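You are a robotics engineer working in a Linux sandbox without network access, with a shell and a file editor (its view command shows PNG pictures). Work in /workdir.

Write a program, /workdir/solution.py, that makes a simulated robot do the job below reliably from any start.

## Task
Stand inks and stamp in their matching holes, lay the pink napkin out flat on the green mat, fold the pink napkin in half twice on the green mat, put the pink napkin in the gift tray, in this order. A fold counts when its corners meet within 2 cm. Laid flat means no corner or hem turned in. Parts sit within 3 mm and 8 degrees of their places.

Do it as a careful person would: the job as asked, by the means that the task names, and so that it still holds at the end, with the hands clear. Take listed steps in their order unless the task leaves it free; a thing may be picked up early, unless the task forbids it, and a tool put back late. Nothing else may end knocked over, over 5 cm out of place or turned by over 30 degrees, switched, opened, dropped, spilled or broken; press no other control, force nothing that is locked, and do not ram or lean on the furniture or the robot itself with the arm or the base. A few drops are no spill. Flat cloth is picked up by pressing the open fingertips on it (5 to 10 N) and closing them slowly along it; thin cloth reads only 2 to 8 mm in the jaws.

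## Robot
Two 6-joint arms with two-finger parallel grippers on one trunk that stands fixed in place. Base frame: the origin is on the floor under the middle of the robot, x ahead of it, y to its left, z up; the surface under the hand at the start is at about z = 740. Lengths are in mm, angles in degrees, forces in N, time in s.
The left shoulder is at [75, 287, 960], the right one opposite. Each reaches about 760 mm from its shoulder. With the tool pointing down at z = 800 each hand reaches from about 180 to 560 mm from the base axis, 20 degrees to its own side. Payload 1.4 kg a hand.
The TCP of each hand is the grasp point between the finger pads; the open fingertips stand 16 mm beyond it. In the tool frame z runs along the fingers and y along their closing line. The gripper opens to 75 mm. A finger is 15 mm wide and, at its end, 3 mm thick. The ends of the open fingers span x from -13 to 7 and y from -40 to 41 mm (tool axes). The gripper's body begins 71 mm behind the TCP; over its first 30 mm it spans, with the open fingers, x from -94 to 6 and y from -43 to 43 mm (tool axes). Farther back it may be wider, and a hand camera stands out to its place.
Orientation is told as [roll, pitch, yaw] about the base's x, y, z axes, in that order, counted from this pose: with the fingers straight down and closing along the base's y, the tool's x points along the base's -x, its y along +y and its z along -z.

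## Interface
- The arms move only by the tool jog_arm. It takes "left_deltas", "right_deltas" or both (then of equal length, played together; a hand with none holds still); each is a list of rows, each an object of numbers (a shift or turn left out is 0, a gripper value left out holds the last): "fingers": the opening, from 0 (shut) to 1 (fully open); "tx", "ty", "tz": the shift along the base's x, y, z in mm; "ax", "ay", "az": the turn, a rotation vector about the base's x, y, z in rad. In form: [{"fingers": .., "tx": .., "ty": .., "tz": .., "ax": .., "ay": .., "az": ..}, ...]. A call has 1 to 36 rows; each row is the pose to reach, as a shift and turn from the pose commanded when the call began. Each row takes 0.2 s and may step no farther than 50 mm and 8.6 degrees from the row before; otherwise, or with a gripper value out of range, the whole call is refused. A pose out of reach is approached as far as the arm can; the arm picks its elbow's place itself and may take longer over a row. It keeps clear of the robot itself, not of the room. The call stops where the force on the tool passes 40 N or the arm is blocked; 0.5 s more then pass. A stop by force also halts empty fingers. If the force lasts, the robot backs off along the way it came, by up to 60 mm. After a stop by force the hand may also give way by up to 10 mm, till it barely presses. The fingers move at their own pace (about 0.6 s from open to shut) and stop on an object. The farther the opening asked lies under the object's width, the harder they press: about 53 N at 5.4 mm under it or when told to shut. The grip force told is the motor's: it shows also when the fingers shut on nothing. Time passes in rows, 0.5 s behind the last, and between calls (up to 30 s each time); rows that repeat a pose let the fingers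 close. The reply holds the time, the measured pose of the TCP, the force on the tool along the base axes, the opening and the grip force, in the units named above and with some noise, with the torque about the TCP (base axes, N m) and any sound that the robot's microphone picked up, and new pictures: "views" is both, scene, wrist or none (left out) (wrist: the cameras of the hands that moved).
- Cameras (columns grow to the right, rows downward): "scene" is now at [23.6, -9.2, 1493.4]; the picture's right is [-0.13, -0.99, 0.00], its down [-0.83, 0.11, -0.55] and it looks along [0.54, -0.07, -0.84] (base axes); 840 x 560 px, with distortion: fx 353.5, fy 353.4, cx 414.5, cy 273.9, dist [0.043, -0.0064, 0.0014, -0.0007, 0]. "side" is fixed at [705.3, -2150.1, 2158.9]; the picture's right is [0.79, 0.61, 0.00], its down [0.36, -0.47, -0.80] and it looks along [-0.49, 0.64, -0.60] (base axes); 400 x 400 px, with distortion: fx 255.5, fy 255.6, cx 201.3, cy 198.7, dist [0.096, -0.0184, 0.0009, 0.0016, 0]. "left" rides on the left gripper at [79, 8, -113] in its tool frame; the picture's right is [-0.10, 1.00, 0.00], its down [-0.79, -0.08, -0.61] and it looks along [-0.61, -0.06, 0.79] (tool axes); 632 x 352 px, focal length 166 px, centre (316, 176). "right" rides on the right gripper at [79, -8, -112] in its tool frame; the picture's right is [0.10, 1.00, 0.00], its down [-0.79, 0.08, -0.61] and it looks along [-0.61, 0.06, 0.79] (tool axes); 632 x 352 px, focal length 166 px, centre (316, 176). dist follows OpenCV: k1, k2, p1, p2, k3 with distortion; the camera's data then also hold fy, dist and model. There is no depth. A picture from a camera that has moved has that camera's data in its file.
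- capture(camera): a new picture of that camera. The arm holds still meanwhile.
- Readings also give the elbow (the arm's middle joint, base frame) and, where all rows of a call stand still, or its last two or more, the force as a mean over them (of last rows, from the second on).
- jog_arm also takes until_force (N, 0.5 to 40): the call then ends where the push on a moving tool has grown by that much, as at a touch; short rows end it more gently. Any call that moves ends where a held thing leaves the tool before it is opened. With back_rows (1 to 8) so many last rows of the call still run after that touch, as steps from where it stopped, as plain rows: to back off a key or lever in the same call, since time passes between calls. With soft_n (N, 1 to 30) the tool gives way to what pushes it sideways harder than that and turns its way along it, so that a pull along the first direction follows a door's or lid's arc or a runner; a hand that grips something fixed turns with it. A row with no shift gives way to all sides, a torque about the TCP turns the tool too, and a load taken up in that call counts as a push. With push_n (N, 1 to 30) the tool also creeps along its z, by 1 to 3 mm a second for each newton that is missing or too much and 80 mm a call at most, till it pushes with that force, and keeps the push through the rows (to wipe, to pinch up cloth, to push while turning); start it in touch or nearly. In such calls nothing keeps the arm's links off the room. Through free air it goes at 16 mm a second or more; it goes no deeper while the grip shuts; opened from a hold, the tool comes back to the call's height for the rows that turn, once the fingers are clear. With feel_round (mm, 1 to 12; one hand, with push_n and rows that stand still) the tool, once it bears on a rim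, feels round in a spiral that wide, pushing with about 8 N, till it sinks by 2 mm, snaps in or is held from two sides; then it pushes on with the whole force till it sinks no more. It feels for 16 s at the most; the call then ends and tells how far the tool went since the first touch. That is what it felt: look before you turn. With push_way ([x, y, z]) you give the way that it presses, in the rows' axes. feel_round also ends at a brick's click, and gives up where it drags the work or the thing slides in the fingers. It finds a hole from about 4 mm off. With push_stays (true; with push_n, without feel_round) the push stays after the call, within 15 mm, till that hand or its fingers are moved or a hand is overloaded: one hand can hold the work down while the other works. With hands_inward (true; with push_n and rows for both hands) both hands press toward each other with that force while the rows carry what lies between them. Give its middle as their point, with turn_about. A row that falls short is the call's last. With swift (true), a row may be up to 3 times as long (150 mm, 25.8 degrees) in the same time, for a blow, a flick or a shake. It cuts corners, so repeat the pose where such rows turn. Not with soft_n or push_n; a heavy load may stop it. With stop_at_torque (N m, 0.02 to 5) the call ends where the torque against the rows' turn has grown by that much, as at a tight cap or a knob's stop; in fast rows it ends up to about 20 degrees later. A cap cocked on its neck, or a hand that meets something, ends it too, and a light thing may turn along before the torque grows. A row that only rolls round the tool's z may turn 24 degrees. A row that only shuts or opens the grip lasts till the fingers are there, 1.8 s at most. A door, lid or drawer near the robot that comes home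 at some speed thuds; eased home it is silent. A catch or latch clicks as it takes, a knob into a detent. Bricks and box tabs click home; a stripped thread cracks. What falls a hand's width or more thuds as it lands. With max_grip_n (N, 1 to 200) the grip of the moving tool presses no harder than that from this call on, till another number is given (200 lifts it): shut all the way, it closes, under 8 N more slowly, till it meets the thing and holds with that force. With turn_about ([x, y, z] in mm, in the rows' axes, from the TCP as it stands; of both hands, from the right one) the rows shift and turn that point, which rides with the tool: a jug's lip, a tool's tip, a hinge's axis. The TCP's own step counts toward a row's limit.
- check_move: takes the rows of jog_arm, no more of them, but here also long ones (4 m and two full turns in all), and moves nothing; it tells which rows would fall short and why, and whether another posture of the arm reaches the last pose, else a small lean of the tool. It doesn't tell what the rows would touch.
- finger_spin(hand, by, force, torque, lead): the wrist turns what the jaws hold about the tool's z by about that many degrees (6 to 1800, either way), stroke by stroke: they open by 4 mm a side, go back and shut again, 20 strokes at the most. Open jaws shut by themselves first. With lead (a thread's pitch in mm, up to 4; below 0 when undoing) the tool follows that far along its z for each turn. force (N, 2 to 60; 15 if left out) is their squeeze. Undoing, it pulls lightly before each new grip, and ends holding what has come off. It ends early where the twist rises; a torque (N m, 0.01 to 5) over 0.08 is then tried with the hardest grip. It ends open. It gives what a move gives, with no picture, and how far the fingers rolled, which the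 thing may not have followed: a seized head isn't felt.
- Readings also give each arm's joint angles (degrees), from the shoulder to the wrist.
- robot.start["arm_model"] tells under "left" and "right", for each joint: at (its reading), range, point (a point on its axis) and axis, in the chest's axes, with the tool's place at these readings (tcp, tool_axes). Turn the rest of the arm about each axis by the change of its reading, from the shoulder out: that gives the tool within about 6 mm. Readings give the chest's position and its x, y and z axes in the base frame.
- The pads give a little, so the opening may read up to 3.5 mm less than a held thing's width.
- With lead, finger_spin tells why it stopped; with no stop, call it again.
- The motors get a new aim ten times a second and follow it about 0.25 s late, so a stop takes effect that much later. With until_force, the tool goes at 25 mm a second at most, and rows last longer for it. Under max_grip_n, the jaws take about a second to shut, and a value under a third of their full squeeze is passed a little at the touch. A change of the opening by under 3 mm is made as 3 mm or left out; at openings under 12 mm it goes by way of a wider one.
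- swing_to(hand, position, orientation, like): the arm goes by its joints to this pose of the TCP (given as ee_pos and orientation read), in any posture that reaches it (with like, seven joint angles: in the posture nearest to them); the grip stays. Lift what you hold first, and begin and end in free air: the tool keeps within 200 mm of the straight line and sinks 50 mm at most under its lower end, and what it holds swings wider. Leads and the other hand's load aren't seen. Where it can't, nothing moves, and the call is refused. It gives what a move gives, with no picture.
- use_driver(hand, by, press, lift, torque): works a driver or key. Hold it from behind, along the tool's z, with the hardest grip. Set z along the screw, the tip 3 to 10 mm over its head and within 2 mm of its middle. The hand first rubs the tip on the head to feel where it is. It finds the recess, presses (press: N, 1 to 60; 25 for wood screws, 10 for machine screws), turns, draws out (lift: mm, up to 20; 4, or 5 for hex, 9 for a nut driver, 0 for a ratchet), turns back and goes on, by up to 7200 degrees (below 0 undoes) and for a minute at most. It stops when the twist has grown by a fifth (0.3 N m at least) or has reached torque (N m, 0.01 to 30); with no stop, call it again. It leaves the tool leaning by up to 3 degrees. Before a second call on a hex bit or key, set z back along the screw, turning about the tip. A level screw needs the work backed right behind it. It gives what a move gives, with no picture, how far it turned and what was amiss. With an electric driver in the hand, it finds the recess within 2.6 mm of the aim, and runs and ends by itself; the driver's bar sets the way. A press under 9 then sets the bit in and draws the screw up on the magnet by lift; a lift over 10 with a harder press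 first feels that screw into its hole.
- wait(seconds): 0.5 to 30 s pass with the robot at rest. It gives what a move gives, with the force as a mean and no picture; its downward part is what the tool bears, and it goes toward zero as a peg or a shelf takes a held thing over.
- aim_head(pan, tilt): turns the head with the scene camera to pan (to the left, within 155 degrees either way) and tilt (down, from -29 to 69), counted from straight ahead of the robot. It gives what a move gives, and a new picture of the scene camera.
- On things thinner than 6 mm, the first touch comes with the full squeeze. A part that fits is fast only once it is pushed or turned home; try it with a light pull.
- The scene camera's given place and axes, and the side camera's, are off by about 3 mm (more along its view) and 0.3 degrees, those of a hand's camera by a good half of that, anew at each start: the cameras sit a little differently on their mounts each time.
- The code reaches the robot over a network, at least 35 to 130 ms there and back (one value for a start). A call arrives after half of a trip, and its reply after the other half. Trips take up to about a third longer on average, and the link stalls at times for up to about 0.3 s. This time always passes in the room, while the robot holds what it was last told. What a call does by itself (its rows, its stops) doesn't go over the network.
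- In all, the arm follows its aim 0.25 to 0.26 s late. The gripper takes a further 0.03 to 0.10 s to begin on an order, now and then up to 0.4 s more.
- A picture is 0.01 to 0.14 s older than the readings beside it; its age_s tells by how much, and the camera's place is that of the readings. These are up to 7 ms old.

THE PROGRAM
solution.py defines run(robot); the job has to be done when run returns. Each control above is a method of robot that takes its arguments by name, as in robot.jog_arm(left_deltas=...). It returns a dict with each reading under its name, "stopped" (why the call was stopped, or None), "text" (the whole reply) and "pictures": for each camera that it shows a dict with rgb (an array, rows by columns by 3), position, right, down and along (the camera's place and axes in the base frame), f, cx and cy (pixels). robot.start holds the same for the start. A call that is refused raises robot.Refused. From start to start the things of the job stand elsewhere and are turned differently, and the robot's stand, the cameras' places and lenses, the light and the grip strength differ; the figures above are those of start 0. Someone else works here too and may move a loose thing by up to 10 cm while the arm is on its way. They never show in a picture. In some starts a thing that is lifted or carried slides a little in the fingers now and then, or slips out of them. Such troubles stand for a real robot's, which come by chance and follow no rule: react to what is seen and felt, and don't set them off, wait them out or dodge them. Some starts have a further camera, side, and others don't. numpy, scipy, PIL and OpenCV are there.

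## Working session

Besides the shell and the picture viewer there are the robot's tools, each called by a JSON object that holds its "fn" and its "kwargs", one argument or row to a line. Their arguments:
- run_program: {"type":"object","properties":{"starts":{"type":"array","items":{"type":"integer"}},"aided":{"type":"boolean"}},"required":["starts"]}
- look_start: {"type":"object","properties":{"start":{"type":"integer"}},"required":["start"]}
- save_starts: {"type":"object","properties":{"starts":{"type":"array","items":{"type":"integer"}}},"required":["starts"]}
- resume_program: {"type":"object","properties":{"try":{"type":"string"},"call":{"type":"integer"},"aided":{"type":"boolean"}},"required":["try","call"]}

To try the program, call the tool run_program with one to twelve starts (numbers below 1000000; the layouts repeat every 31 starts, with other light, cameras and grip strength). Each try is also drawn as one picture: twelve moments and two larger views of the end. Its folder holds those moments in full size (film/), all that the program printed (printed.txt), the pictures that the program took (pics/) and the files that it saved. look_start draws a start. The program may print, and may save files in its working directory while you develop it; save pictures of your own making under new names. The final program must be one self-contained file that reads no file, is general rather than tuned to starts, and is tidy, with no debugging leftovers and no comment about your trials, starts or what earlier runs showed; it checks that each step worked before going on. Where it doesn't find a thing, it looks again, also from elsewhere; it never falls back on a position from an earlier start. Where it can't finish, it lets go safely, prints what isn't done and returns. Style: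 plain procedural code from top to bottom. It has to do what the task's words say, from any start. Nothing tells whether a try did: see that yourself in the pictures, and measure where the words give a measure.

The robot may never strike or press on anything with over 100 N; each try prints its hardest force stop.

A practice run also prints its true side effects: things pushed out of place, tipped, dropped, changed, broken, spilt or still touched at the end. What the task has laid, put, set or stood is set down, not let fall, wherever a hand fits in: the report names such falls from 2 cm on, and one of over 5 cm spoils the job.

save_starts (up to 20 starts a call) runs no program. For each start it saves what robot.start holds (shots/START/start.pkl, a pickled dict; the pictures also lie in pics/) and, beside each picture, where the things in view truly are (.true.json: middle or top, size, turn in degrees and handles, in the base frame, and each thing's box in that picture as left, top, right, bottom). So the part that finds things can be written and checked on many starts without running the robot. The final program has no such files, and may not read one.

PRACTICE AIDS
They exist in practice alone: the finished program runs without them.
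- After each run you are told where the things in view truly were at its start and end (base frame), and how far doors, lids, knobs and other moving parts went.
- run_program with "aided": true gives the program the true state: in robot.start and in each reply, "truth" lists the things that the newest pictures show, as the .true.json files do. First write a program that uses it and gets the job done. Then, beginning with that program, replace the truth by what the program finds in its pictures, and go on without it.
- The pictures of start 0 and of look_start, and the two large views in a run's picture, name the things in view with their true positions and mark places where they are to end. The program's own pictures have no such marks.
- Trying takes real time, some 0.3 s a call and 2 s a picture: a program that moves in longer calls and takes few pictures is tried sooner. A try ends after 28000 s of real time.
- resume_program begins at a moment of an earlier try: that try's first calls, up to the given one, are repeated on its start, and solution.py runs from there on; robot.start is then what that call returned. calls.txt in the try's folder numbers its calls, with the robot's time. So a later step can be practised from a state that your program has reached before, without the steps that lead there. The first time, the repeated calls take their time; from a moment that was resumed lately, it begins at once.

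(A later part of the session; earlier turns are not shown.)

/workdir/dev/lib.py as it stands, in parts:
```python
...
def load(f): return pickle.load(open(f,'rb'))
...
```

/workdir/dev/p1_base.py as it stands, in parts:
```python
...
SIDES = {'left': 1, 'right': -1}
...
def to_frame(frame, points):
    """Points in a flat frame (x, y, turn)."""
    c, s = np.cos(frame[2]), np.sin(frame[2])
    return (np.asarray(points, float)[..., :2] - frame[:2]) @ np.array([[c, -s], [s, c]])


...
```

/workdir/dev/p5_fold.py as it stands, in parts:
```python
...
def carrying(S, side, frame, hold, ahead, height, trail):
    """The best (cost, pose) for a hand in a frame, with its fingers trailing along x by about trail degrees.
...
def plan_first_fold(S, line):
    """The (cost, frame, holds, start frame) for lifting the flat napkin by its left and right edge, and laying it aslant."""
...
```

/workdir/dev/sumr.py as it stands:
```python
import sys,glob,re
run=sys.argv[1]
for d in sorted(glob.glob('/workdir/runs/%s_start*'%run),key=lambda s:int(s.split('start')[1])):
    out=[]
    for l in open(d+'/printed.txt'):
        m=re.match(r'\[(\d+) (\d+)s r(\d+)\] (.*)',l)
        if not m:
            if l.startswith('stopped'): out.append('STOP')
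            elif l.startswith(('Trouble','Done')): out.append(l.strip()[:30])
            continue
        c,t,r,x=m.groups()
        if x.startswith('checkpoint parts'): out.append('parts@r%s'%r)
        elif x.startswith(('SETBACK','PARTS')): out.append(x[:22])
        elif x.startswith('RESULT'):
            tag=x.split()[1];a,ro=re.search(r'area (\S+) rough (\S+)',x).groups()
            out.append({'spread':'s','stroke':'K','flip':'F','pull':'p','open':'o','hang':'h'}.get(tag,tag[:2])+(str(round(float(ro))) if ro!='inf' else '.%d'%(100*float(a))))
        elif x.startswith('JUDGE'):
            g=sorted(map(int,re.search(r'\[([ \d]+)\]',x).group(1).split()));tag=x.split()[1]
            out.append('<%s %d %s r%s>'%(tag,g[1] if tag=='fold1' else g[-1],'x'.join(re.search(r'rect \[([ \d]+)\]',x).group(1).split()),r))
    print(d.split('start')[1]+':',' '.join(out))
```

```bash
cd /workdir; python3 dev/sumr.py 082; grep -h -E "fold [0-9]|hanging|laid|JUDGE" runs/082_start*/printed.txt | sed 's/array//g; s/  */ /g' | cut -c1-190 | head -120; cat dev/t41.py
```

```text
0: SETBACK yellow SETBACK yellow SETBACK brown parts@r545 No.25 o.34 STOP o.60 STOP h38 s37 s10 p8 p6 <fold1 16 161x320 r1656> <fold2 18 159x162 r1867> <tray 21 158x165 r2000> <home 22 161x167 r2040> ho.36 o.27 o38 s25 p19 s28 K37 s24 p23 K21 Done.
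1: SETBACK brown parts@r466 No.27 o.67 STOP STOP h7 p5 <fold1 7 156x321 r1086> fo.50 h6 <fold1 15 160x324 r1305> STOP <fold2 52 155x179 r1474> fo.23 o.49 STOP STOP h38 s8 p8 p7 STOP <fold1 40 160x332 r2404> fo.51 h7 p5 <fold1 40 158x334 r2691> fo.51 STOP h9 p6 <fold1 28 158x318 r2972> STOP <fold2 25 152x173 r3163> fo.22
3: SETBACK yellow parts@r483 No.24 o.22 o.79 h8 p4 STOP <fold1 7 159x320 r1258> <fold2 29 160x165 r1484> fo.26 o67 STOP STOP s11 STOP p12 s8 p6 <fold1 34 163x331 r2241> fo.52 h8 p7 <fold1 32 161x333 r2591> fo.52 h.49 h9 p9 p8 <fold1 27 159x329 r3036> <fold2 24 157x167 r3241> fo.26
5: parts@r427 No.33 o.65 h11 p6 <fold1 22 159x319 r1029> STOP <fold2 37 159x170 r1224> fo.25 o.49 h13 p10 p8 STOP <fold1 21 158x324 r1790> <fold2 27 159x163 r1960> fo.25 STOP STOP o.29 o54 STOP STOP s14 p11 s13 p7 <fold1 42 159x334 r3205> fo.50 STOP
6: SETBACK brown STOP SETBACK brown PARTS FAILED not in th parts@r555 No.32 o.20 STOP o.78 h12 p10 p9 p10 STOP s15 p6 <fold1 29 159x330 r1866> fo.50 h6 <fold1 79 161x326 r2208> STOP <fold2 116 139x162 r2501> fo.16 o.44 STOP STOP STOP STOP STOP
7: parts@r439 No.27 o.67 STOP STOP STOP h27 STOP STOP STOP s13 p11 p11 p12 STOP s15 p13 K26 s31 K62 s27 F44 K39 STOP s18 p12 K32 s11 p9 p8 STOP <fold1 38 168x329 r2360> STOP <fold2 46 166x171 r2545> fo.27 o.42 STOP o.72 h20 p24 s11 p11 STOP STOP STOP STOP
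10: parts@r442 No.30 o.66 STOP h29 s25 p25 STOP s33 K34 STOP STOP STOP s29 K25 STOP s13 p11 F.78 STOP STOP h7 p8 p6 <fold1 15 161x319 r2286> STOP STOP <fold2 83 179x199 r2544> fo.29 STOP o.67 STOP STOP h48 STOP STOP s17
11: parts@r435 No.27 o.57 STOP h10 p12 STOP s8 p6 <fold1 24 161x323 r1370> <fold2 59 175x186 r1572> fo.27 o70 STOP STOP s12 p12 STOP STOP s15 p10 p8 STOP <fold1 17 160x317 r2555> <fold2 45 163x176 r2755> fo.27 o.50 STOP
13: parts@r463 No.29 o60 s9 p7 <fold1 8 159x322 r1063> STOP STOP <fold2 16 160x162 r1287> <tray 19 159x163 r1390> <tray 23 158x168 r1479> <home 24 162x170 r1538> ho.36 STOP o.31 o.47 o.64 STOP h60 STOP s30 STOP s38 STOP K.77 h38 K42 STOP s37 STOP Done.
15: SETBACK yellow SETBACK yellow parts@r521 No.27 o.31 o.49 h12 p8 p6 <fold1 10 158x321 r1485> STOP <fold2 19 162x170 r1699> <tray 20 161x171 r1794> <tray 19 161x171 r1837> <tray 21 163x171 r1926> <home 22 159x170 r1981> ho.28 o.21 STOP o.53 h17 p8 STOP <fold1 19 157x325 r3171> STOP STOP STOP STOP Done.
16: parts@r443 No.28 o.23 o.76 STOP o.75 STOP h36 s10 p10 p10 p9 <fold1 30 170x327 r1857> <fold2 42 168x168 r2059> fo.26 STOP o.51 h14 p14 STOP STOP STOP s14 p14 s14 p13 K18 s12
17: parts@r469 No.22 o.20 o34 STOP STOP s.20 o.27 STOP o60 s8 p5 <fold1 11 159x318 r2014> <fold2 23 155x162 r2227> fo.24 o.27 STOP STOP o.58 STOP STOP h16 p9
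[543 911s r1529] fold 16 [511.3 -19.8 0.9] [427.7 26.6 -40. ] {'left': [137.0, -80.0, 1.0], 'right': [-137.0, 90.0, 1.0]}
[566 959s r1624] hanging [[207, 224, 234, 200], [147, 149, -161, -152]] [ 1 10 18 20] [2.1, 2.1]
[568 963s r1641] laid [[135, 130, 144, 144], [161, 155, -157, -150]] [ 2 16 4 1] [2.1, 2.1]
[572 971s r1656] JUDGE fold1 [ 16 7 312 311 318 305] rect [161 320] area 223 sides [320 154 315 159] [[135, 130, 145, 144], [161, 155, -157, -150]] [ 2 16 5 1]
[578 992s r1673] fold 28 [475.9 -15. 51.7] [420. -28.4 -20. ] {'left': [59.0, -90.0, 40.0], 'right': [-59.0, 84.0, 4.0]}
[601 1043s r1820] hanging [[229, 241, 195, 213], [-62, -63, -67, -65]] [ 8 28 10 11] [2.9, 3.6]
[611 1057s r1867] JUDGE fold2 [18 6 18 5 10 15] rect [159 162] area 154 sides [147 160 159 155] [[184, 174, 175, 179], [-74, -76, -78, -73]] [ 5 20 2 5]
[650 1131s r2000] JUDGE tray [19 6 21 4 9 18] rect [158 165] area 156 sides [149 165 159 156] [[94, 81, 93, 93], [-25, -30, -33, -29]] [11 25 7 11]
[669 1159s r2040] JUDGE home [20 7 22 4 9 17] rect [161 167] area 159 sides [165 160 157 157] [[59, 45, 53, 55], [-12, -8, -18, -13]] [12 26 7 12]
[428 639s r944] fold 10 [442.9 1.3 2.4] [403.9 56.8 -40. ] {'left': [136.0, -80.0, 1.0], 'right': [-136.0, 90.0, 1.0]}
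[454 688s r1053] hanging [[204, 202, 217, 239], [-145, 155, 166, -144]] [19 19 36 19] [1.8, 2.1]
[456 692s r1068] laid [[143, 111, 115, 149], [-140, 169, 170, -144]] [1 4 4 1] [1.8, 2.1]
[463 703s r1086] JUDGE fold1 [310 315 3 7 310 315] rect [156 321] area 220 sides [314 153 319 155] [[143, 111, 115, 149], [-140, 169, 170, -144]] [1 4 4 1]
[495 770s r1207] fold 10 [447.4 22.1 -0.3] [403.9 56.8 -40. ] {'left': [137.0, -80.0, 1.0], 'right': [-137.0, 90.0, 1.0]}
[515 811s r1276] hanging [[197, 233, 231, 228], [-155, 145, 154, -155]] [31 23 25 20] [2.1, 8.4]
[517 814s r1289] laid [[137, 136, 135, 151], [-163, 149, 156, -157]] [1 3 4 4] [2.1, 8.0]
[524 826s r1305] JUDGE fold1 [313 314 7 15 320 306] rect [160 324] area 222 sides [325 154 316 153] [[136, 136, 135, 150], [-164, 149, 156, -157]] [1 3 4 4]
[530 846s r1321] fold 18 [453.1 8.7 50.5] [380. -43.2 -10. ] {'left': [57.0, -90.0, 36.0], 'right': [-57.0, 90.0, 4.0]}
[553 890s r1435] hanging [[207, 222, 222, 172], [-109, -91, -92, -84]] [ 2 16 17 17] [0.0, 2.4]
[560 903s r1474] JUDGE fold2 [26 33 1 52 25 31] rect [155 179] area 149 sides [194 161 134 145] [[145, 122, 123, 112], [-110, -99, -100, -70]] [1 7 8 1]
[713 1208s r2266] fold 10 [439.8 11.8 0.2] [403.9 56.8 -40. ] {'left': [137.0, -80.0, 1.0], 'right': [-137.0, 90.0, 1.0]}
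[735 1248s r2359] hanging [[216, 224, 221, 200], [168, 148, -156, -132]] [53 33 22 27] [1.8, 1.8]
[737 1252s r2376] laid [[91, 125, 149, 144], [172, 151, -157, -133]] [4 1 1 1] [1.8, 1.8]
[744 1264s r2404] JUDGE fold1 [ 40 24 308 309 333 284] rect [160 332] area 223 sides [334 153 320 156] [[91, 125, 149, 144], [172, 151, -157, -133]] [3 1 1 1]
[782 1334s r2581] fold 10 [412. -18.5 -0. ] [403.9 56.8 -40. ] {'left': [137.0, -80.0, 1.0], 'right': [-137.0, 90.0, 1.0]}
[801 1374s r2655] hanging [[225, 253, 224, 209], [178, 157, -140, -125]] [72 54 19 22] [1.8, 1.8]
[803 1377s r2672] laid [[99, 133, 150, 147], [172, 153, -155, -135]] [12 1 1 1] [1.8, 1.8]
[810 1388s r2691] JUDGE fold1 [ 40 20 307 311 331 287] rect [158 334] area 223 sides [335 153 322 155] [[100, 133, 150, 147], [172, 152, -155, -135]] [10 1 1 1]
[853 1468s r2875] fold 10 [416.6 -15.4 1.1] [403.9 56.8 -40. ] {'left': [138.0, -80.0, 1.0], 'right': [-138.0, 90.0, 1.0]}
[873 1509s r2940] hanging [[231, 285, 216, 211], [151, 111, -137, -153]] [15 61 20 20] [2.1, 2.1]
[875 1512s r2955] laid [[131, 121, 149, 146], [158, 129, -144, -153]] [6 2 4 1] [2.1, 2.1]
[882 1523s r2972] JUDGE fold1 [ 28 9 276 310 302 284] rect [158 318] area 221 sides [313 153 314 158] [[131, 122, 148, 146], [158, 132, -144, -152]] [6 2 4 1]
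[888 1544s r3001] fold 19 [452.3 15.7 53.8] [380. -43.2 -10. ] {'left': [58.0, -90.0, 36.0], 'right': [-58.0, 90.0, 4.0]}
[911 1589s r3127] hanging [[262, 251, 227, 240], [-98, -85, -109, -94]] [27 26 32 16] [0.0, 2.8]
[918 1601s r3163] JUDGE fold2 [25 21 23 17 13 16] rect [152 173] area 147 sides [191 132 131 155] [[116, 112, 106, 124], [-115, -90, -112, -101]] [12 5 3 7]
[719 1222s r2141] fold 12 [467.6 -25.1 -0.8] [398.8 40.1 -40. ] {'left': [136.0, -80.0, 1.0], 'right': [-136.0, 90.0, 1.0]}
[748 1273s r2248] hanging [[212, 202, 204, 243], [141, 137, -163, -154]] [ 2 2 21 28] [1.5, 1.7]
[750 1277s r2266] laid [[133, 121, 148, 145], [154, 144, -155, -153]] [1 1 3 9] [1.5, 1.7]
[757 1288s r2286] JUDGE fold1 [ 15 7 300 306 309 297] rect [161 319] area 222 sides [315 154 319 157] [[132, 121, 148, 145], [154, 144, -155, -153]] [1 1 3 9]
[763 1309s r2308] fold 17 [447.3 -4.1 52.7] [380. -29.9 -10. ] {'left': [58.0, -90.0, 36.0], 'right': [-58.0, 84.0, 8.0]}
[793 1372s r2498] hanging [[214, 163, 154, 192], [-69, 13, -17, -77]] [17 2 1 31] [2.4, 8.8]
[795 1376s r2518] laid [[125, 145, 138, 105], [-58, 9, -11, -64]] [1 1 4 7] [2.4, 8.8]
[808 1395s r2544] JUDGE fold2 [70 61 22 21 48 83] rect [179 199] area 169 sides [184 178 170 160] [[126, 145, 138, 105], [-58, 9, -11, -64]] [1 1 4 7]
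[479 755s r1246] fold 9 [431. 46.8 3.2] [393.7 61.7 -40. ] {'left': [137.0, -80.0, 1.0], 'right': [-137.0, 90.0, 1.0]}
[508 808s r1338] hanging [[231, 203, 202, 208], [153, -143, -160, 144]] [16 29 15 10] [2.1, 2.1]
[510 812s r1356] laid [[135, 132, 146, 136], [159, -140, -161, 153]] [13 2 1 2] [2.1, 2.1]
[514 819s r1370] JUDGE fold1 [298 313 24 11 319 293] rect [161 323] area 223 sides [321 156 314 158] [[135, 132, 145, 136], [159, -140, -160, 153]] [12 2 1 2]
[520 840s r1388] fold 19 [441.4 19.2 51.3] [380. -33.3 -10. ] {'left': [59.0, -90.0, 40.0], 'right': [-59.0, 90.0, 12.0]}
[543 887s r1526] hanging [[228, 202, 181, 216], [-88, -44, -42, -78]] [24 29 1 16] [2.1, 3.0]
[545 891s r1548] laid [[125, 118, 157, 135], [-86, -48, -34, -75]] [11 3 1 4] [2.1, 3.0]
[553 908s r1572] JUDGE fold2 [37 46 41 14 59 31] rect [175 186] area 164 sides [178 188 149 154] [[126, 118, 157, 135], [-84, -48, -34, -75]] [11 3 1 4]
[717 1241s r2387] fold 9 [429.6 26.7 -2.9] [393.7 61.7 -40. ] {'left': [136.0, -80.0, 1.0], 'right': [-136.0, 90.0, 1.0]}
[748 1297s r2516] hanging [[191, 213, 216, 207], [-151, 141, 146, -152]] [25 6 3 29] [2.1, 1.8]
[750 1301s r2535] laid [[141, 124, 137, 141], [-151, 146, 157, -151]] [1 4 1 2] [2.1, 1.8]
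[758 1315s r2555] JUDGE fold1 [297 306 17 1 306 297] rect [160 317] area 223 sides [314 156 317 159] [[141, 124, 138, 141], [-151, 146, 156, -151]] [1 4 1 2]
[764 1336s r2572] fold 18 [441.7 21.3 50.9] [380. -13.3 -20. ] {'left': [59.0, -90.0, 36.0], 'right': [-59.0, 90.0, 16.0]}
[787 1381s r2707] hanging [[221, 227, 215, 210], [-65, -48, -66, -62]] [38 16 20 38] [2.5, 3.0]
[789 1384s r2732] laid [[117, 136, 130, 94], [-73, -48, -69, -64]] [9 9 1 5] [2.5, 3.0]
[796 1396s r2755] JUDGE fold2 [30 36 22 24 15 45] rect [163 176] area 161 sides [180 166 156 155] [[118, 137, 131, 95], [-71, -47, -67, -63]] [9 9 1 5]
[399 635s r933] fold 11 [496.4 10.1 -0.7] [399. 56.5 -40. ] {'left': [136.0, -80.0, 1.0], 'right': [-136.0, 90.0, 1.0]}
[424 681s r1020] hanging [[216, 214, 221, 241], [-157, 147, 152, -147]] [15 20 21 21] [1.6, 1.6]
[426 684s r1038] laid [[144, 128, 133, 146], [-158, 149, 154, -153]] [ 1 9 11 2] [1.6, 1.6]
[435 697s r1063] JUDGE fold1 [307 307 8 6 313 301] rect [159 322] area 223 sides [316 155 317 160] [[144, 127, 133, 146], [-159, 149, 154, -153]] [ 1 9 11 2]
[441 718s r1083] fold 22 [445.2 12.5 51.7] [380. -23.5 -20. ] {'left': [59.0, -90.0, 40.0], 'right': [-59.0, 84.0, 12.0]}
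[471 779s r1243] hanging [[206, 235, 236, 182], [-89, -77, -74, -76]] [17 24 22 25] [2.4, 3.2]
[473 783s r1267] laid [[127, 124, 125, 123], [-76, -62, -64, -75]] [ 2 11 13 1] [2.4, 3.2]
[480 795s r1287] JUDGE fold2 [16 16 3 3 16 16] rect [160 162] area 156 sides [159 162 150 156] [[127, 124, 126, 123], [-79, -66, -67, -79]] [ 2 11 13 1]
[519 870s r1390] JUDGE tray [18 19 2 3 19 17] rect [159 163] area 156 sides [159 163 151 153] [[387, 372, 372, 385], [55, 61, 61, 53]] [ 2 11 13 1]
[537 899s r1479] JUDGE tray [22 23 3 1 23 22] rect [158 168] area 158 sides [157 168 154 157] [[94, 77, 77, 93], [-17, -5, -2, -18]] [ 7 16 14 6]
[557 935s r1538] JUDGE home [21 24 2 2 23 22] rect [162 170] area 159 sides [159 150 157 172] [[-185, -165, -163, -184], [76, 74, 72, 77]] [ 5 13 13 3]
[482 806s r1347] fold 10 [460.7 47.1 0.8] [412.6 50.8 -45. ] {'left': [134.0, -80.0, 1.0], 'right': [-134.0, 90.0, 1.0]}
[505 851s r1444] hanging [[223, 250, 215, 214], [-153, 153, 158, -151]] [19 33 19 17] [2.2, 1.8]
[507 854s r1460] laid [[144, 119, 113, 145], [-153, 163, 168, -146]] [ 7 10 5 1] [2.2, 2.0]
[515 870s r1485] JUDGE fold1 [314 316 10 8 321 309] rect [158 321] area 219 sides [319 146 314 162] [[142, 120, 113, 144], [-152, 162, 168, -146]] [ 7 10 5 1]
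[521 890s r1507] fold 17 [455.4 14.1 49.6] [380. -29.2 -10. ] {'left': [57.0, -90.0, 40.0], 'right': [-57.0, 90.0, 4.0]}
[544 939s r1644] hanging [[215, 250, 242, 222], [-77, -78, -67, -73]] [27 33 15 27] [2.3, 2.7]
[546 943s r1674] laid [[128, 135, 147, 135], [-66, -71, -61, -60]] [ 1 10 6 1] [2.3, 2.7]
[557 960s r1699] JUDGE fold2 [11 13 15 8 19 12] rect [162 170] area 161 sides [161 162 166 155] [[128, 135, 147, 134], [-66, -71, -61, -61]] [1 9 6 1]
[594 1026s r1794] JUDGE tray [12 13 16 8 20 14] rect [161 171] area 160 sides [159 161 168 156] [[366, 374, 369, 363], [108, 113, 128, 116]] [ 1 10 6 1]
[610 1047s r1837] JUDGE tray [12 13 16 8 19 14] rect [161 171] area 160 sides [162 161 167 155] [[364, 370, 366, 361], [105, 109, 124, 113]] [ 1 11 6 1]
[626 1075s r1926] JUDGE tray [12 16 13 7 21 12] rect [163 171] area 162 sides [170 154 165 163] [[93, 99, 104, 94], [-16, -13, -1, -9]] [ 6 17 16 6]
[642 1103s r1981] JUDGE home [13 17 12 7 22 12] rect [159 170] area 160 sides [161 155 167 159] [[-10, -12, -19, -16], [257, 264, 274, 260]] [ 5 16 15 5]
[823 1454s r3051] fold 10 [487. 33.3 0.7] [412.6 50.8 -45. ] {'left': [135.0, -80.0, 1.0], 'right': [-135.0, 90.0, 1.0]}
[845 1494s r3133] hanging [[217, 202, 205, 232], [161, -141, -156, 153]] [21 19 20 11] [2.0, 1.8]
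[847 1497s r3150] laid [[115, 143, 145, 133], [168, -136, -152, 160]] [2 1 1 7] [2.0, 1.8]
[854 1509s r3171] JUDGE fold1 [304 311 16 19 320 295] rect [157 325] area 221 sides [325 150 320 155] [[115, 143, 144, 132], [168, -136, -152, 159]] [1 1 1 7]
[860 1530s r3190] fold 17 [461.4 9.1 47.7] [380. -29.2 -10. ] {'left': [56.0, -90.0, 40.0], 'right': [-56.0, 90.0, 4.0]}
[545 946s r1738] fold 32 [550.8 20.4 0.1] [435.9 14.4 -40. ] {'left': [136.0, -80.0, 7.0], 'right': [-136.0, 90.0, 13.0]}
[568 987s r1822] hanging [[217, 210, 210, 213], [166, -135, -163, 146]] [20 16 24 10] [1.6, 1.6]
[570 991s r1840] laid [[135, 141, 134, 136], [166, -136, -164, 149]] [ 5 -1 0 3] [1.6, 1.6]
[577 1002s r1857] JUDGE fold1 [299 313 30 16 328 283] rect [170 327] area 225 sides [328 145 318 173] [[133, 141, 135, 134], [164, -136, -165, 148]] [ 7 -1 0 3]
[583 1022s r1876] fold 25 [486.1 -34.3 53.1] [400. -35.6 0. ] {'left': [60.0, -90.0, 36.0], 'right': [-60.0, 84.0, 4.0]}
[606 1072s r2019] hanging [[227, 213, 200, 224], [-63, -68, -57, -67]] [20 39 5 33] [2.8, 2.8]
[608 1076s r2040] laid [[128, 101, 140, 116], [-66, -62, -50, -63]] [16 8 1 6] [2.8, 2.8]
[615 1088s r2059] JUDGE fold2 [28 28 42 16 24 15] rect [168 168] area 159 sides [172 169 148 157] [[127, 100, 140, 115], [-62, -61, -50, -63]] [18 9 1 7]
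[570 1004s r1907] fold 10 [361.7 15.2 -3.3] [322.7 62.8 -40. ] {'left': [136.0, -80.0, 1.0], 'right': [-136.0, 90.0, 1.0]}
[589 1046s r1978] hanging [[228, 204, 215, 241], [-157, 148, 149, -155]] [20 7 7 28] [2.0, 1.8]
[591 1050s r1994] laid [[140, 136, 137, 137], [-158, 157, 158, -155]] [ 1 1 2 12] [2.0, 2.0]
[598 1062s r2014] JUDGE fold1 [314 312 1 11 313 313] rect [159 318] area 221 sides [316 153 315 159] [[140, 136, 136, 136], [-157, 157, 156, -156]] [ 1 1 2 12]
[604 1086s r2034] fold 14 [370. 21.7 50.5] [380. -32.2 -10. ] {'left': [58.0, -90.0, 32.0], 'right': [-58.0, 90.0, 8.0]}
[626 1131s r2170] hanging [[199, 225, 225, 192], [-69, -70, -77, -59]] [ 4 13 19 5] [2.3, 2.9]
[628 1135s r2196] laid [[140, 135, 132, 125], [-64, -64, -69, -47]] [1 3 4 1] [2.3, 2.9]
[640 1155s r2227] JUDGE fold2 [ 5 23 6 22 10 19] rect [155 162] area 155 sides [148 161 154 157] [[140, 135, 132, 125], [-64, -64, -69, -47]] [1 3 4 1]
[438 712s r1138] fold 10 [487.7 -23.6 0.4] [412.4 54.9 -45. ] {'left': [137.0, -80.0, 1.0], 'right': [-137.0, 90.0, 1.0]}
[466 760s r1223] hanging [[217, 244, 216, 209], [153, -149, -156, 151]] [15 23 20 8] [1.7, 1.7]
[468 764s r1240] laid [[137, 151, 149, 136], [161, -155, -155, 161]] [1 7 1 1] [1.5, 1.7]
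[475 775s r1258] JUDGE fold1 [315 316 7 1 315 316] rect [159 320] area 222 sides [318 154 317 157] [[136, 151, 149, 136], [161, -155, -155, 161]] [1 8 1 1]
[481 796s r1278] fold 14 [459.9 8.6 46.6] [380. -30.1 -20. ] {'left': [58.0, -90.0, 40.0], 'right': [-58.0, 90.0, 4.0]}
[507 850s r1440] hanging [[224, 170, 202, 220], [-89, -71, -95, -83]] [20 25 18 5] [2.3, 3.2]
[509 854s r1467] laid [[135, 117, 132, 148], [-68, -61, -75, -59]] [3 0 2 1] [2.3, 3.2]
[513 862s r1484] JUDGE fold2 [18 21 21 15 7 29] rect [160 165] area 159 sides [166 161 155 158] [[134, 117, 132, 147], [-68, -61, -75, -59]] [3 0 2 1]
[644 1121s r2088] fold 10 [474.1 -24.9 -0. ] [412.4 54.9 -45. ] {'left': [137.0, -80.0, 1.0], 'right': [-137.0, 90.0, 1.0]}
[673 1174s r2200] hanging [[214, 204, 247, 257], [-152, -132, 158, 150]] [17 32 53 32] [2.3, 2.1]
[675 1178s r2219] laid [[149, 134, 119, 151], [-159, -133, 164, 151]] [ 2 1 11 4] [2.3, 2.1]
[683 1193s r2241] JUDGE fold1 [ 29 34 298 309 324 284] rect [163 331] area 226 sides [332 168 325 149] [[148, 134, 120, 151], [-158, -133, 165, 151]] [ 2 1 10 3]
[727 1276s r2457] fold 10 [470.3 -20.1 1.9] [412.4 54.9 -45. ] {'left': [137.0, -80.0, 1.0], 'right': [-137.0, 90.0, 1.0]}
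[750 1322s r2551] hanging [[223, 204, 224, 219], [-158, -136, 159, 144]] [19 32 42 18] [1.7, 1.7]
[759 1335s r2591] JUDGE fold1 [ 32 31 297 311 326 282] rect [161 333] area 224 sides [336 160 322 151] [[151, 136, 107, 134], [-156, -127, 168, 156]] [ 3 1 12 1]
[833 1476s r2913] fold 10 [486.7 -21. -0.9] [412.4 54.9 -45. ] {'left': [137.0, -80.0, 1.0], 'right': [-137.0, 90.0, 1.0]}
[852 1518s r2998] hanging [[228, 195, 229, 229], [-169, -148, 146, 140]] [21 34 23 6] [7.2, 1.7]
exec(open('/workdir/dev/lib.py').read())
S=pickle.load(open('/workdir/runs/082_start3/ck_fold1_475.pkl','rb'))[0]
print(S['mat'],S['tray'])
for fr in ([380,-30,-20],[380,-30,-10],[380,-30,0],[380,0,10]):
  frame=np.r_[fr[:2],np.radians(fr[2])]
  for holds in ({'left':(60,-90,40),'right':(-60,90,4)},{'left':(60,-90,28),'right':(-60,90,20)}):
    out=[]
    for a,h,t in [(-60,14,48),(-30,14,48),(0,14,48),(215,150,20),(215,170,30),(240,170,30),(270,170,40),(300,170,48)]:
        r={s:carrying(S,s,frame,holds[s],a,h,t) for s in SIDES}
        out.append((a,[round(r[s][0]) for s in SIDES],round(apart(S,{s:r[s][1] for s in SIDES}))))
    print(fr,holds['left'][2],out)
```

```bash
cd /workdir; cat dev/lib.py; ls runs/082_start*/ck_flat* runs/082_start*/ck_fold1* | head -60; ls runs/082_start3 | head -80
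```

```text
import glob,pickle,json,sys,time
exec(''.join(open(f).read() for f in sorted(glob.glob('/workdir/dev/p[0-9]_*.py'))))
np.set_printoptions(precision=1,suppress=True,linewidth=200)
def load(f): return pickle.load(open(f,'rb'))
def montage(out,ims,cols,names=None):
    H=max(i.shape[0] for i in ims);W=max(i.shape[1] for i in ims)
    M=np.zeros(((len(ims)+cols-1)//cols*H,cols*W,3),np.uint8)
    for k,i in enumerate(ims):
        i=np.ascontiguousarray(np.clip(i,0,255).astype(np.uint8))
        if i.ndim==2: i=np.dstack([i]*3)
        if names: cv2.putText(i,str(names[k]),(4,14),0,0.45,(255,255,0),1)
        M[k//cols*H:k//cols*H+i.shape[0],k%cols*W:k%cols*W+i.shape[1]]=i
    cv2.imwrite(out,M[:,:,::-1])
def ortho(pic,frame,u,v,z):
    U,V=np.meshgrid(u,v)
    uv=project(pic,from_frame(frame,np.stack([U,V],-1),z)).astype(np.float32)
    return cv2.remap(pic['rgb'],uv[...,0],uv[...,1],cv2.INTER_CUBIC)

def say(*a): print(*a)
def keep(S,pic,tag=''): return pic
def naplog(tag): pass
def topview(f,size=400,scale=1.6,centre=None):
    pic,T,H,W,mat=load(f);off=mat[:2]-T['green mat_top']['top'][:2]
    line=pic.get('line');c=(line.min(0)+line.max(0))/2 if centre is None and line is not None else (mat[:2] if centre is None else centre)
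    u=(size/2-np.arange(size))*scale;U,V=np.meshgrid(u,u,indexing='ij')
    uv=project(pic,from_frame(np.r_[c,0],np.stack([U,V],-1),744)).astype(np.float32)
    im=cv2.remap(pic['rgb'],uv[...,0],uv[...,1],cv2.INTER_CUBIC)
    px=lambda p:np.int32(np.round((size/2-(np.asarray(p)[...,:2]-c)/scale)[...,::-1]))
    if line is not None:
        for p in px(line[::4]): cv2.circle(im,tuple(map(int,p)),0,(0,0,255),-1)
    for k,p in enumerate(T['pink napkin']['own_corners']):
        q=tuple(map(int,px(np.array(p[:2])+off)));cv2.circle(im,q,3,(255,255,0),1);cv2.putText(im,str(k),(q[0]+4,q[1]-4),0,0.4,(255,255,0),1)
    return im,px,f.split('/')[-2][4:]+' '+f.split('/')[-1][:-4].replace('_head','')+' %.2f'%T['pink napkin']['lies_open']
runs/082_start0/ck_flat543.pkl
runs/082_start0/ck_fold1_572.pkl
runs/082_start1/ck_flat428.pkl
runs/082_start1/ck_flat495.pkl
runs/082_start1/ck_flat713.pkl
runs/082_start1/ck_flat782.pkl
runs/082_start1/ck_flat853.pkl
runs/082_start1/ck_fold1_463.pkl
runs/082_start1/ck_fold1_524.pkl
runs/082_start1/ck_fold1_744.pkl
runs/082_start1/ck_fold1_810.pkl
runs/082_start1/ck_fold1_882.pkl
runs/082_start10/ck_flat719.pkl
runs/082_start10/ck_fold1_757.pkl
runs/082_start11/ck_flat479.pkl
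runs/082_start11/ck_flat717.pkl
runs/082_start11/ck_fold1_514.pkl
runs/082_start11/ck_fold1_758.pkl
runs/082_start13/ck_flat399.pkl
runs/082_start13/ck_fold1_435.pkl
runs/082_start15/ck_flat482.pkl
runs/082_start15/ck_flat823.pkl
runs/082_start15/ck_fold1_515.pkl
runs/082_start15/ck_fold1_854.pkl
runs/082_start16/ck_flat545.pkl
runs/082_start16/ck_fold1_577.pkl
runs/082_start17/ck_flat570.pkl
runs/082_start17/ck_fold1_598.pkl
runs/082_start3/ck_flat438.pkl
runs/082_start3/ck_flat644.pkl
runs/082_start3/ck_flat727.pkl
runs/082_start3/ck_flat833.pkl
runs/082_start3/ck_fold1_475.pkl
runs/082_start3/ck_fold1_683.pkl
runs/082_start3/ck_fold1_759.pkl
runs/082_start3/ck_fold1_862.pkl
runs/082_start5/ck_flat423.pkl
runs/082_start5/ck_flat595.pkl
runs/082_start5/ck_flat884.pkl
runs/082_start5/ck_fold1_450.pkl
runs/082_start5/ck_fold1_629.pkl
runs/082_start5/ck_fold1_913.pkl
runs/082_start6/ck_flat543.pkl
runs/082_start6/ck_flat613.pkl
runs/082_start6/ck_fold1_578.pkl
runs/082_start6/ck_fold1_645.pkl
runs/082_start7/ck_flat747.pkl
runs/082_start7/ck_fold1_787.pkl
calls.txt
ck_flat438.pkl
ck_flat644.pkl
ck_flat727.pkl
ck_flat833.pkl
ck_fold1_475.pkl
ck_fold1_683.pkl
ck_fold1_759.pkl
ck_fold1_862.pkl
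ck_fold2_513.pkl
ck_fold2_899.pkl
ck_parts.pkl
ck_ready.pkl
film
film.png
p029_head_survey.pkl
p031_right_brown.pkl
p038_right_brown.pkl
p041_right_held.pkl
p048_head_survey.pkl
p050_left_brown.pkl
p057_left_brown.pkl
p062_left_held.pkl
p065_left_hole.pkl
p069_left_hole.pkl
p083_left_inbrown.pkl
p085_head_survey.pkl
p087_right_green.pkl
p092_right_green.pkl
p096_right_held.pkl
p103_head_survey.pkl
p105_left_green.pkl
p112_left_green.pkl
p118_left_held.pkl
p121_left_hole.pkl
p124_left_hole.pkl
p138_left_ingreen.pkl
p140_head_survey.pkl
p142_right_yellow.pkl
p150_right_yellow.pkl
p156_right_held.pkl
p163_head_survey.pkl
p165_right_lying.pkl
p180_head_survey.pkl
p182_left_yellow.pkl
p188_left_yellow.pkl
p191_left_held.pkl
p194_left_hole.pkl
p198_left_hole.pkl
p210_left_inyellow.pkl
p212_head_survey.pkl
p214_right_red.pkl
p219_right_red.pkl
p222_right_held.pkl
p229_head_survey.pkl
p231_left_red.pkl
p239_left_red.pkl
p243_left_held.pkl
p246_left_hole.pkl
p249_left_hole.pkl
p264_left_inred.pkl
p266_head_survey.pkl
p268_right_blue.pkl
p275_right_blue.pkl
p279_right_held.pkl
p286_head_survey.pkl
p288_left_blue.pkl
p296_left_blue.pkl
p299_left_held.pkl
p302_left_hole.pkl
p306_left_hole.pkl
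p317_left_inblue.pkl
p319_head_survey.pkl
p337_head_.pkl
p349_head_kite.pkl
p362_head_open.pkl
p374_head_kite.pkl
p400_head_open.pkl
p428_head_hang.pkl
p438_head_pull.pkl
```

```bash
cd /workdir; cat > dev/t43.py <<'E'
exec(open('/workdir/dev/lib.py').read())
import itertools
for st,n in ((0,543),(1,428),(3,438),(5,423),(7,747),(11,479),(13,399),(15,482),(16,545),(17,570)):
    d='/workdir/runs/082_start%d/'%st
    S=load(d+'ck_flat%d.pkl'%n)[0];line=load(glob.glob(d+'p%03d_head*'%n)[0])[0]['line']
    out=[]
    for top in ((215,162,0),(260,170,20),(290,170,32),(290,170,44),(320,170,44)):
        FIRST_DESCENT=(top,(135,122,20),(45,26,40),(0,14,40))
        t=time.time();c,fr,h,s=plan_first_fold(S,line)
        if fr is None: out.append(None);continue
        rolls=[round(np.degrees(np.arcsin(to_frame(np.r_[0,0,fr[2]],carrying(S,k,fr,h[k],*top)[1][1][:2,2])[0]))) for k in SIDES]
        out.append((round(c),(fr*[1,1,57.3]).round().astype(int).tolist(),[int(v[2]) for v in h.values()],rolls))
    print(st,S['mat'][:2].round(),out)
E
python3 dev/t43.py
```

```text
0 [523. -48.] [(16, [428, 27, -40], [1, 1], [43, 8]), (313, [443, 12, -45], [1, 1], [20, 20]), (313, [443, 12, -45], [1, 1], [32, 32]), (313, [443, 12, -45], [1, 1], [43, 44]), (313, [443, 12, -45], [1, 1], [43, 44])]
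1 [424.  -3.] [(10, [404, 57, -40], [1, 1], [36, 8]), (6, [404, 57, -40], [1, 1], [47, 20]), (7, [389, 72, -40], [1, 1], [47, 32]), (5, [389, 72, -40], [1, 1], [47, 44]), (6, [344, 57, -40], [1, 1], [47, 44])]
3 [477. -50.] [(10, [412, 55, -45], [1, 1], [39, 0]), (7, [412, 55, -45], [1, 1], [47, 20]), (309, [412, 55, -45], [1, 1], [32, 32]), (309, [412, 55, -45], [1, 1], [43, 44]), (309, [412, 55, -45], [1, 1], [43, 44])]
5 [427. 100.] [(12, [347, 85, -40], [1, 1], [24, 0]), (10, [362, 85, -40], [1, 1], [36, 20]), (9, [347, 85, -40], [1, 1], [39, 32]), (7, [362, 85, -40], [1, 1], [43, 44]), (8, [347, 85, -40], [1, 1], [47, 44])]
7 [426. -53.] [(13, [406, 37, -40], [1, 1], [43, 8]), (11, [346, 52, -45], [1, 1], [39, 20]), (10, [346, 52, -45], [1, 1], [47, 32]), (7, [346, 52, -45], [1, 1], [47, 44]), (309, [406, 37, -40], [1, 1], [43, 44])]
11 [429.  47.] [(9, [394, 62, -40], [1, 1], [32, 0]), (7, [409, 47, -40], [1, 1], [47, 20]), (8, [364, 62, -40], [1, 1], [43, 32]), (6, [364, 62, -40], [1, 1], [43, 44]), (6, [349, 62, -40], [1, 1], [47, 44])]
13 [479.  -4.] [(11, [399, 56, -40], [1, 1], [39, 4]), (12, [384, 56, -40], [1, 1], [47, 20]), (309, [399, 56, -40], [1, 1], [32, 32]), (309, [399, 56, -40], [1, 1], [43, 44]), (309, [399, 56, -40], [1, 1], [43, 44])]
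15 [478.  51.] [(10, [413, 51, -45], [1, 1], [39, 4]), (7, [398, 66, -40], [1, 1], [43, 20]), (10, [383, 66, -40], [1, 1], [47, 32]), (8, [383, 66, -40], [1, 1], [47, 44]), (26, [368, 96, -40], [1, 1], [47, 44])]
16 [531.  44.] [(32, [436, 14, -40], [7, 13], [48, 0]), (47, [406, 44, -40], [7, 13], [48, 19]), (75, [391, 74, -40], [7, 13], [48, 31]), (73, [391, 74, -40], [7, 13], [48, 43]), (330, [436, 14, -40], [7, 13], [44, 43])]
17 [373.  48.] [(10, [323, 63, -40], [1, 1], [20, 0]), (8, [338, 63, -40], [1, 1], [32, 20]), (6, [323, 63, -40], [1, 1], [36, 32]), (6, [353, 63, -40], [1, 1], [43, 44]), (6, [323, 63, -40], [1, 1], [43, 44])]
```

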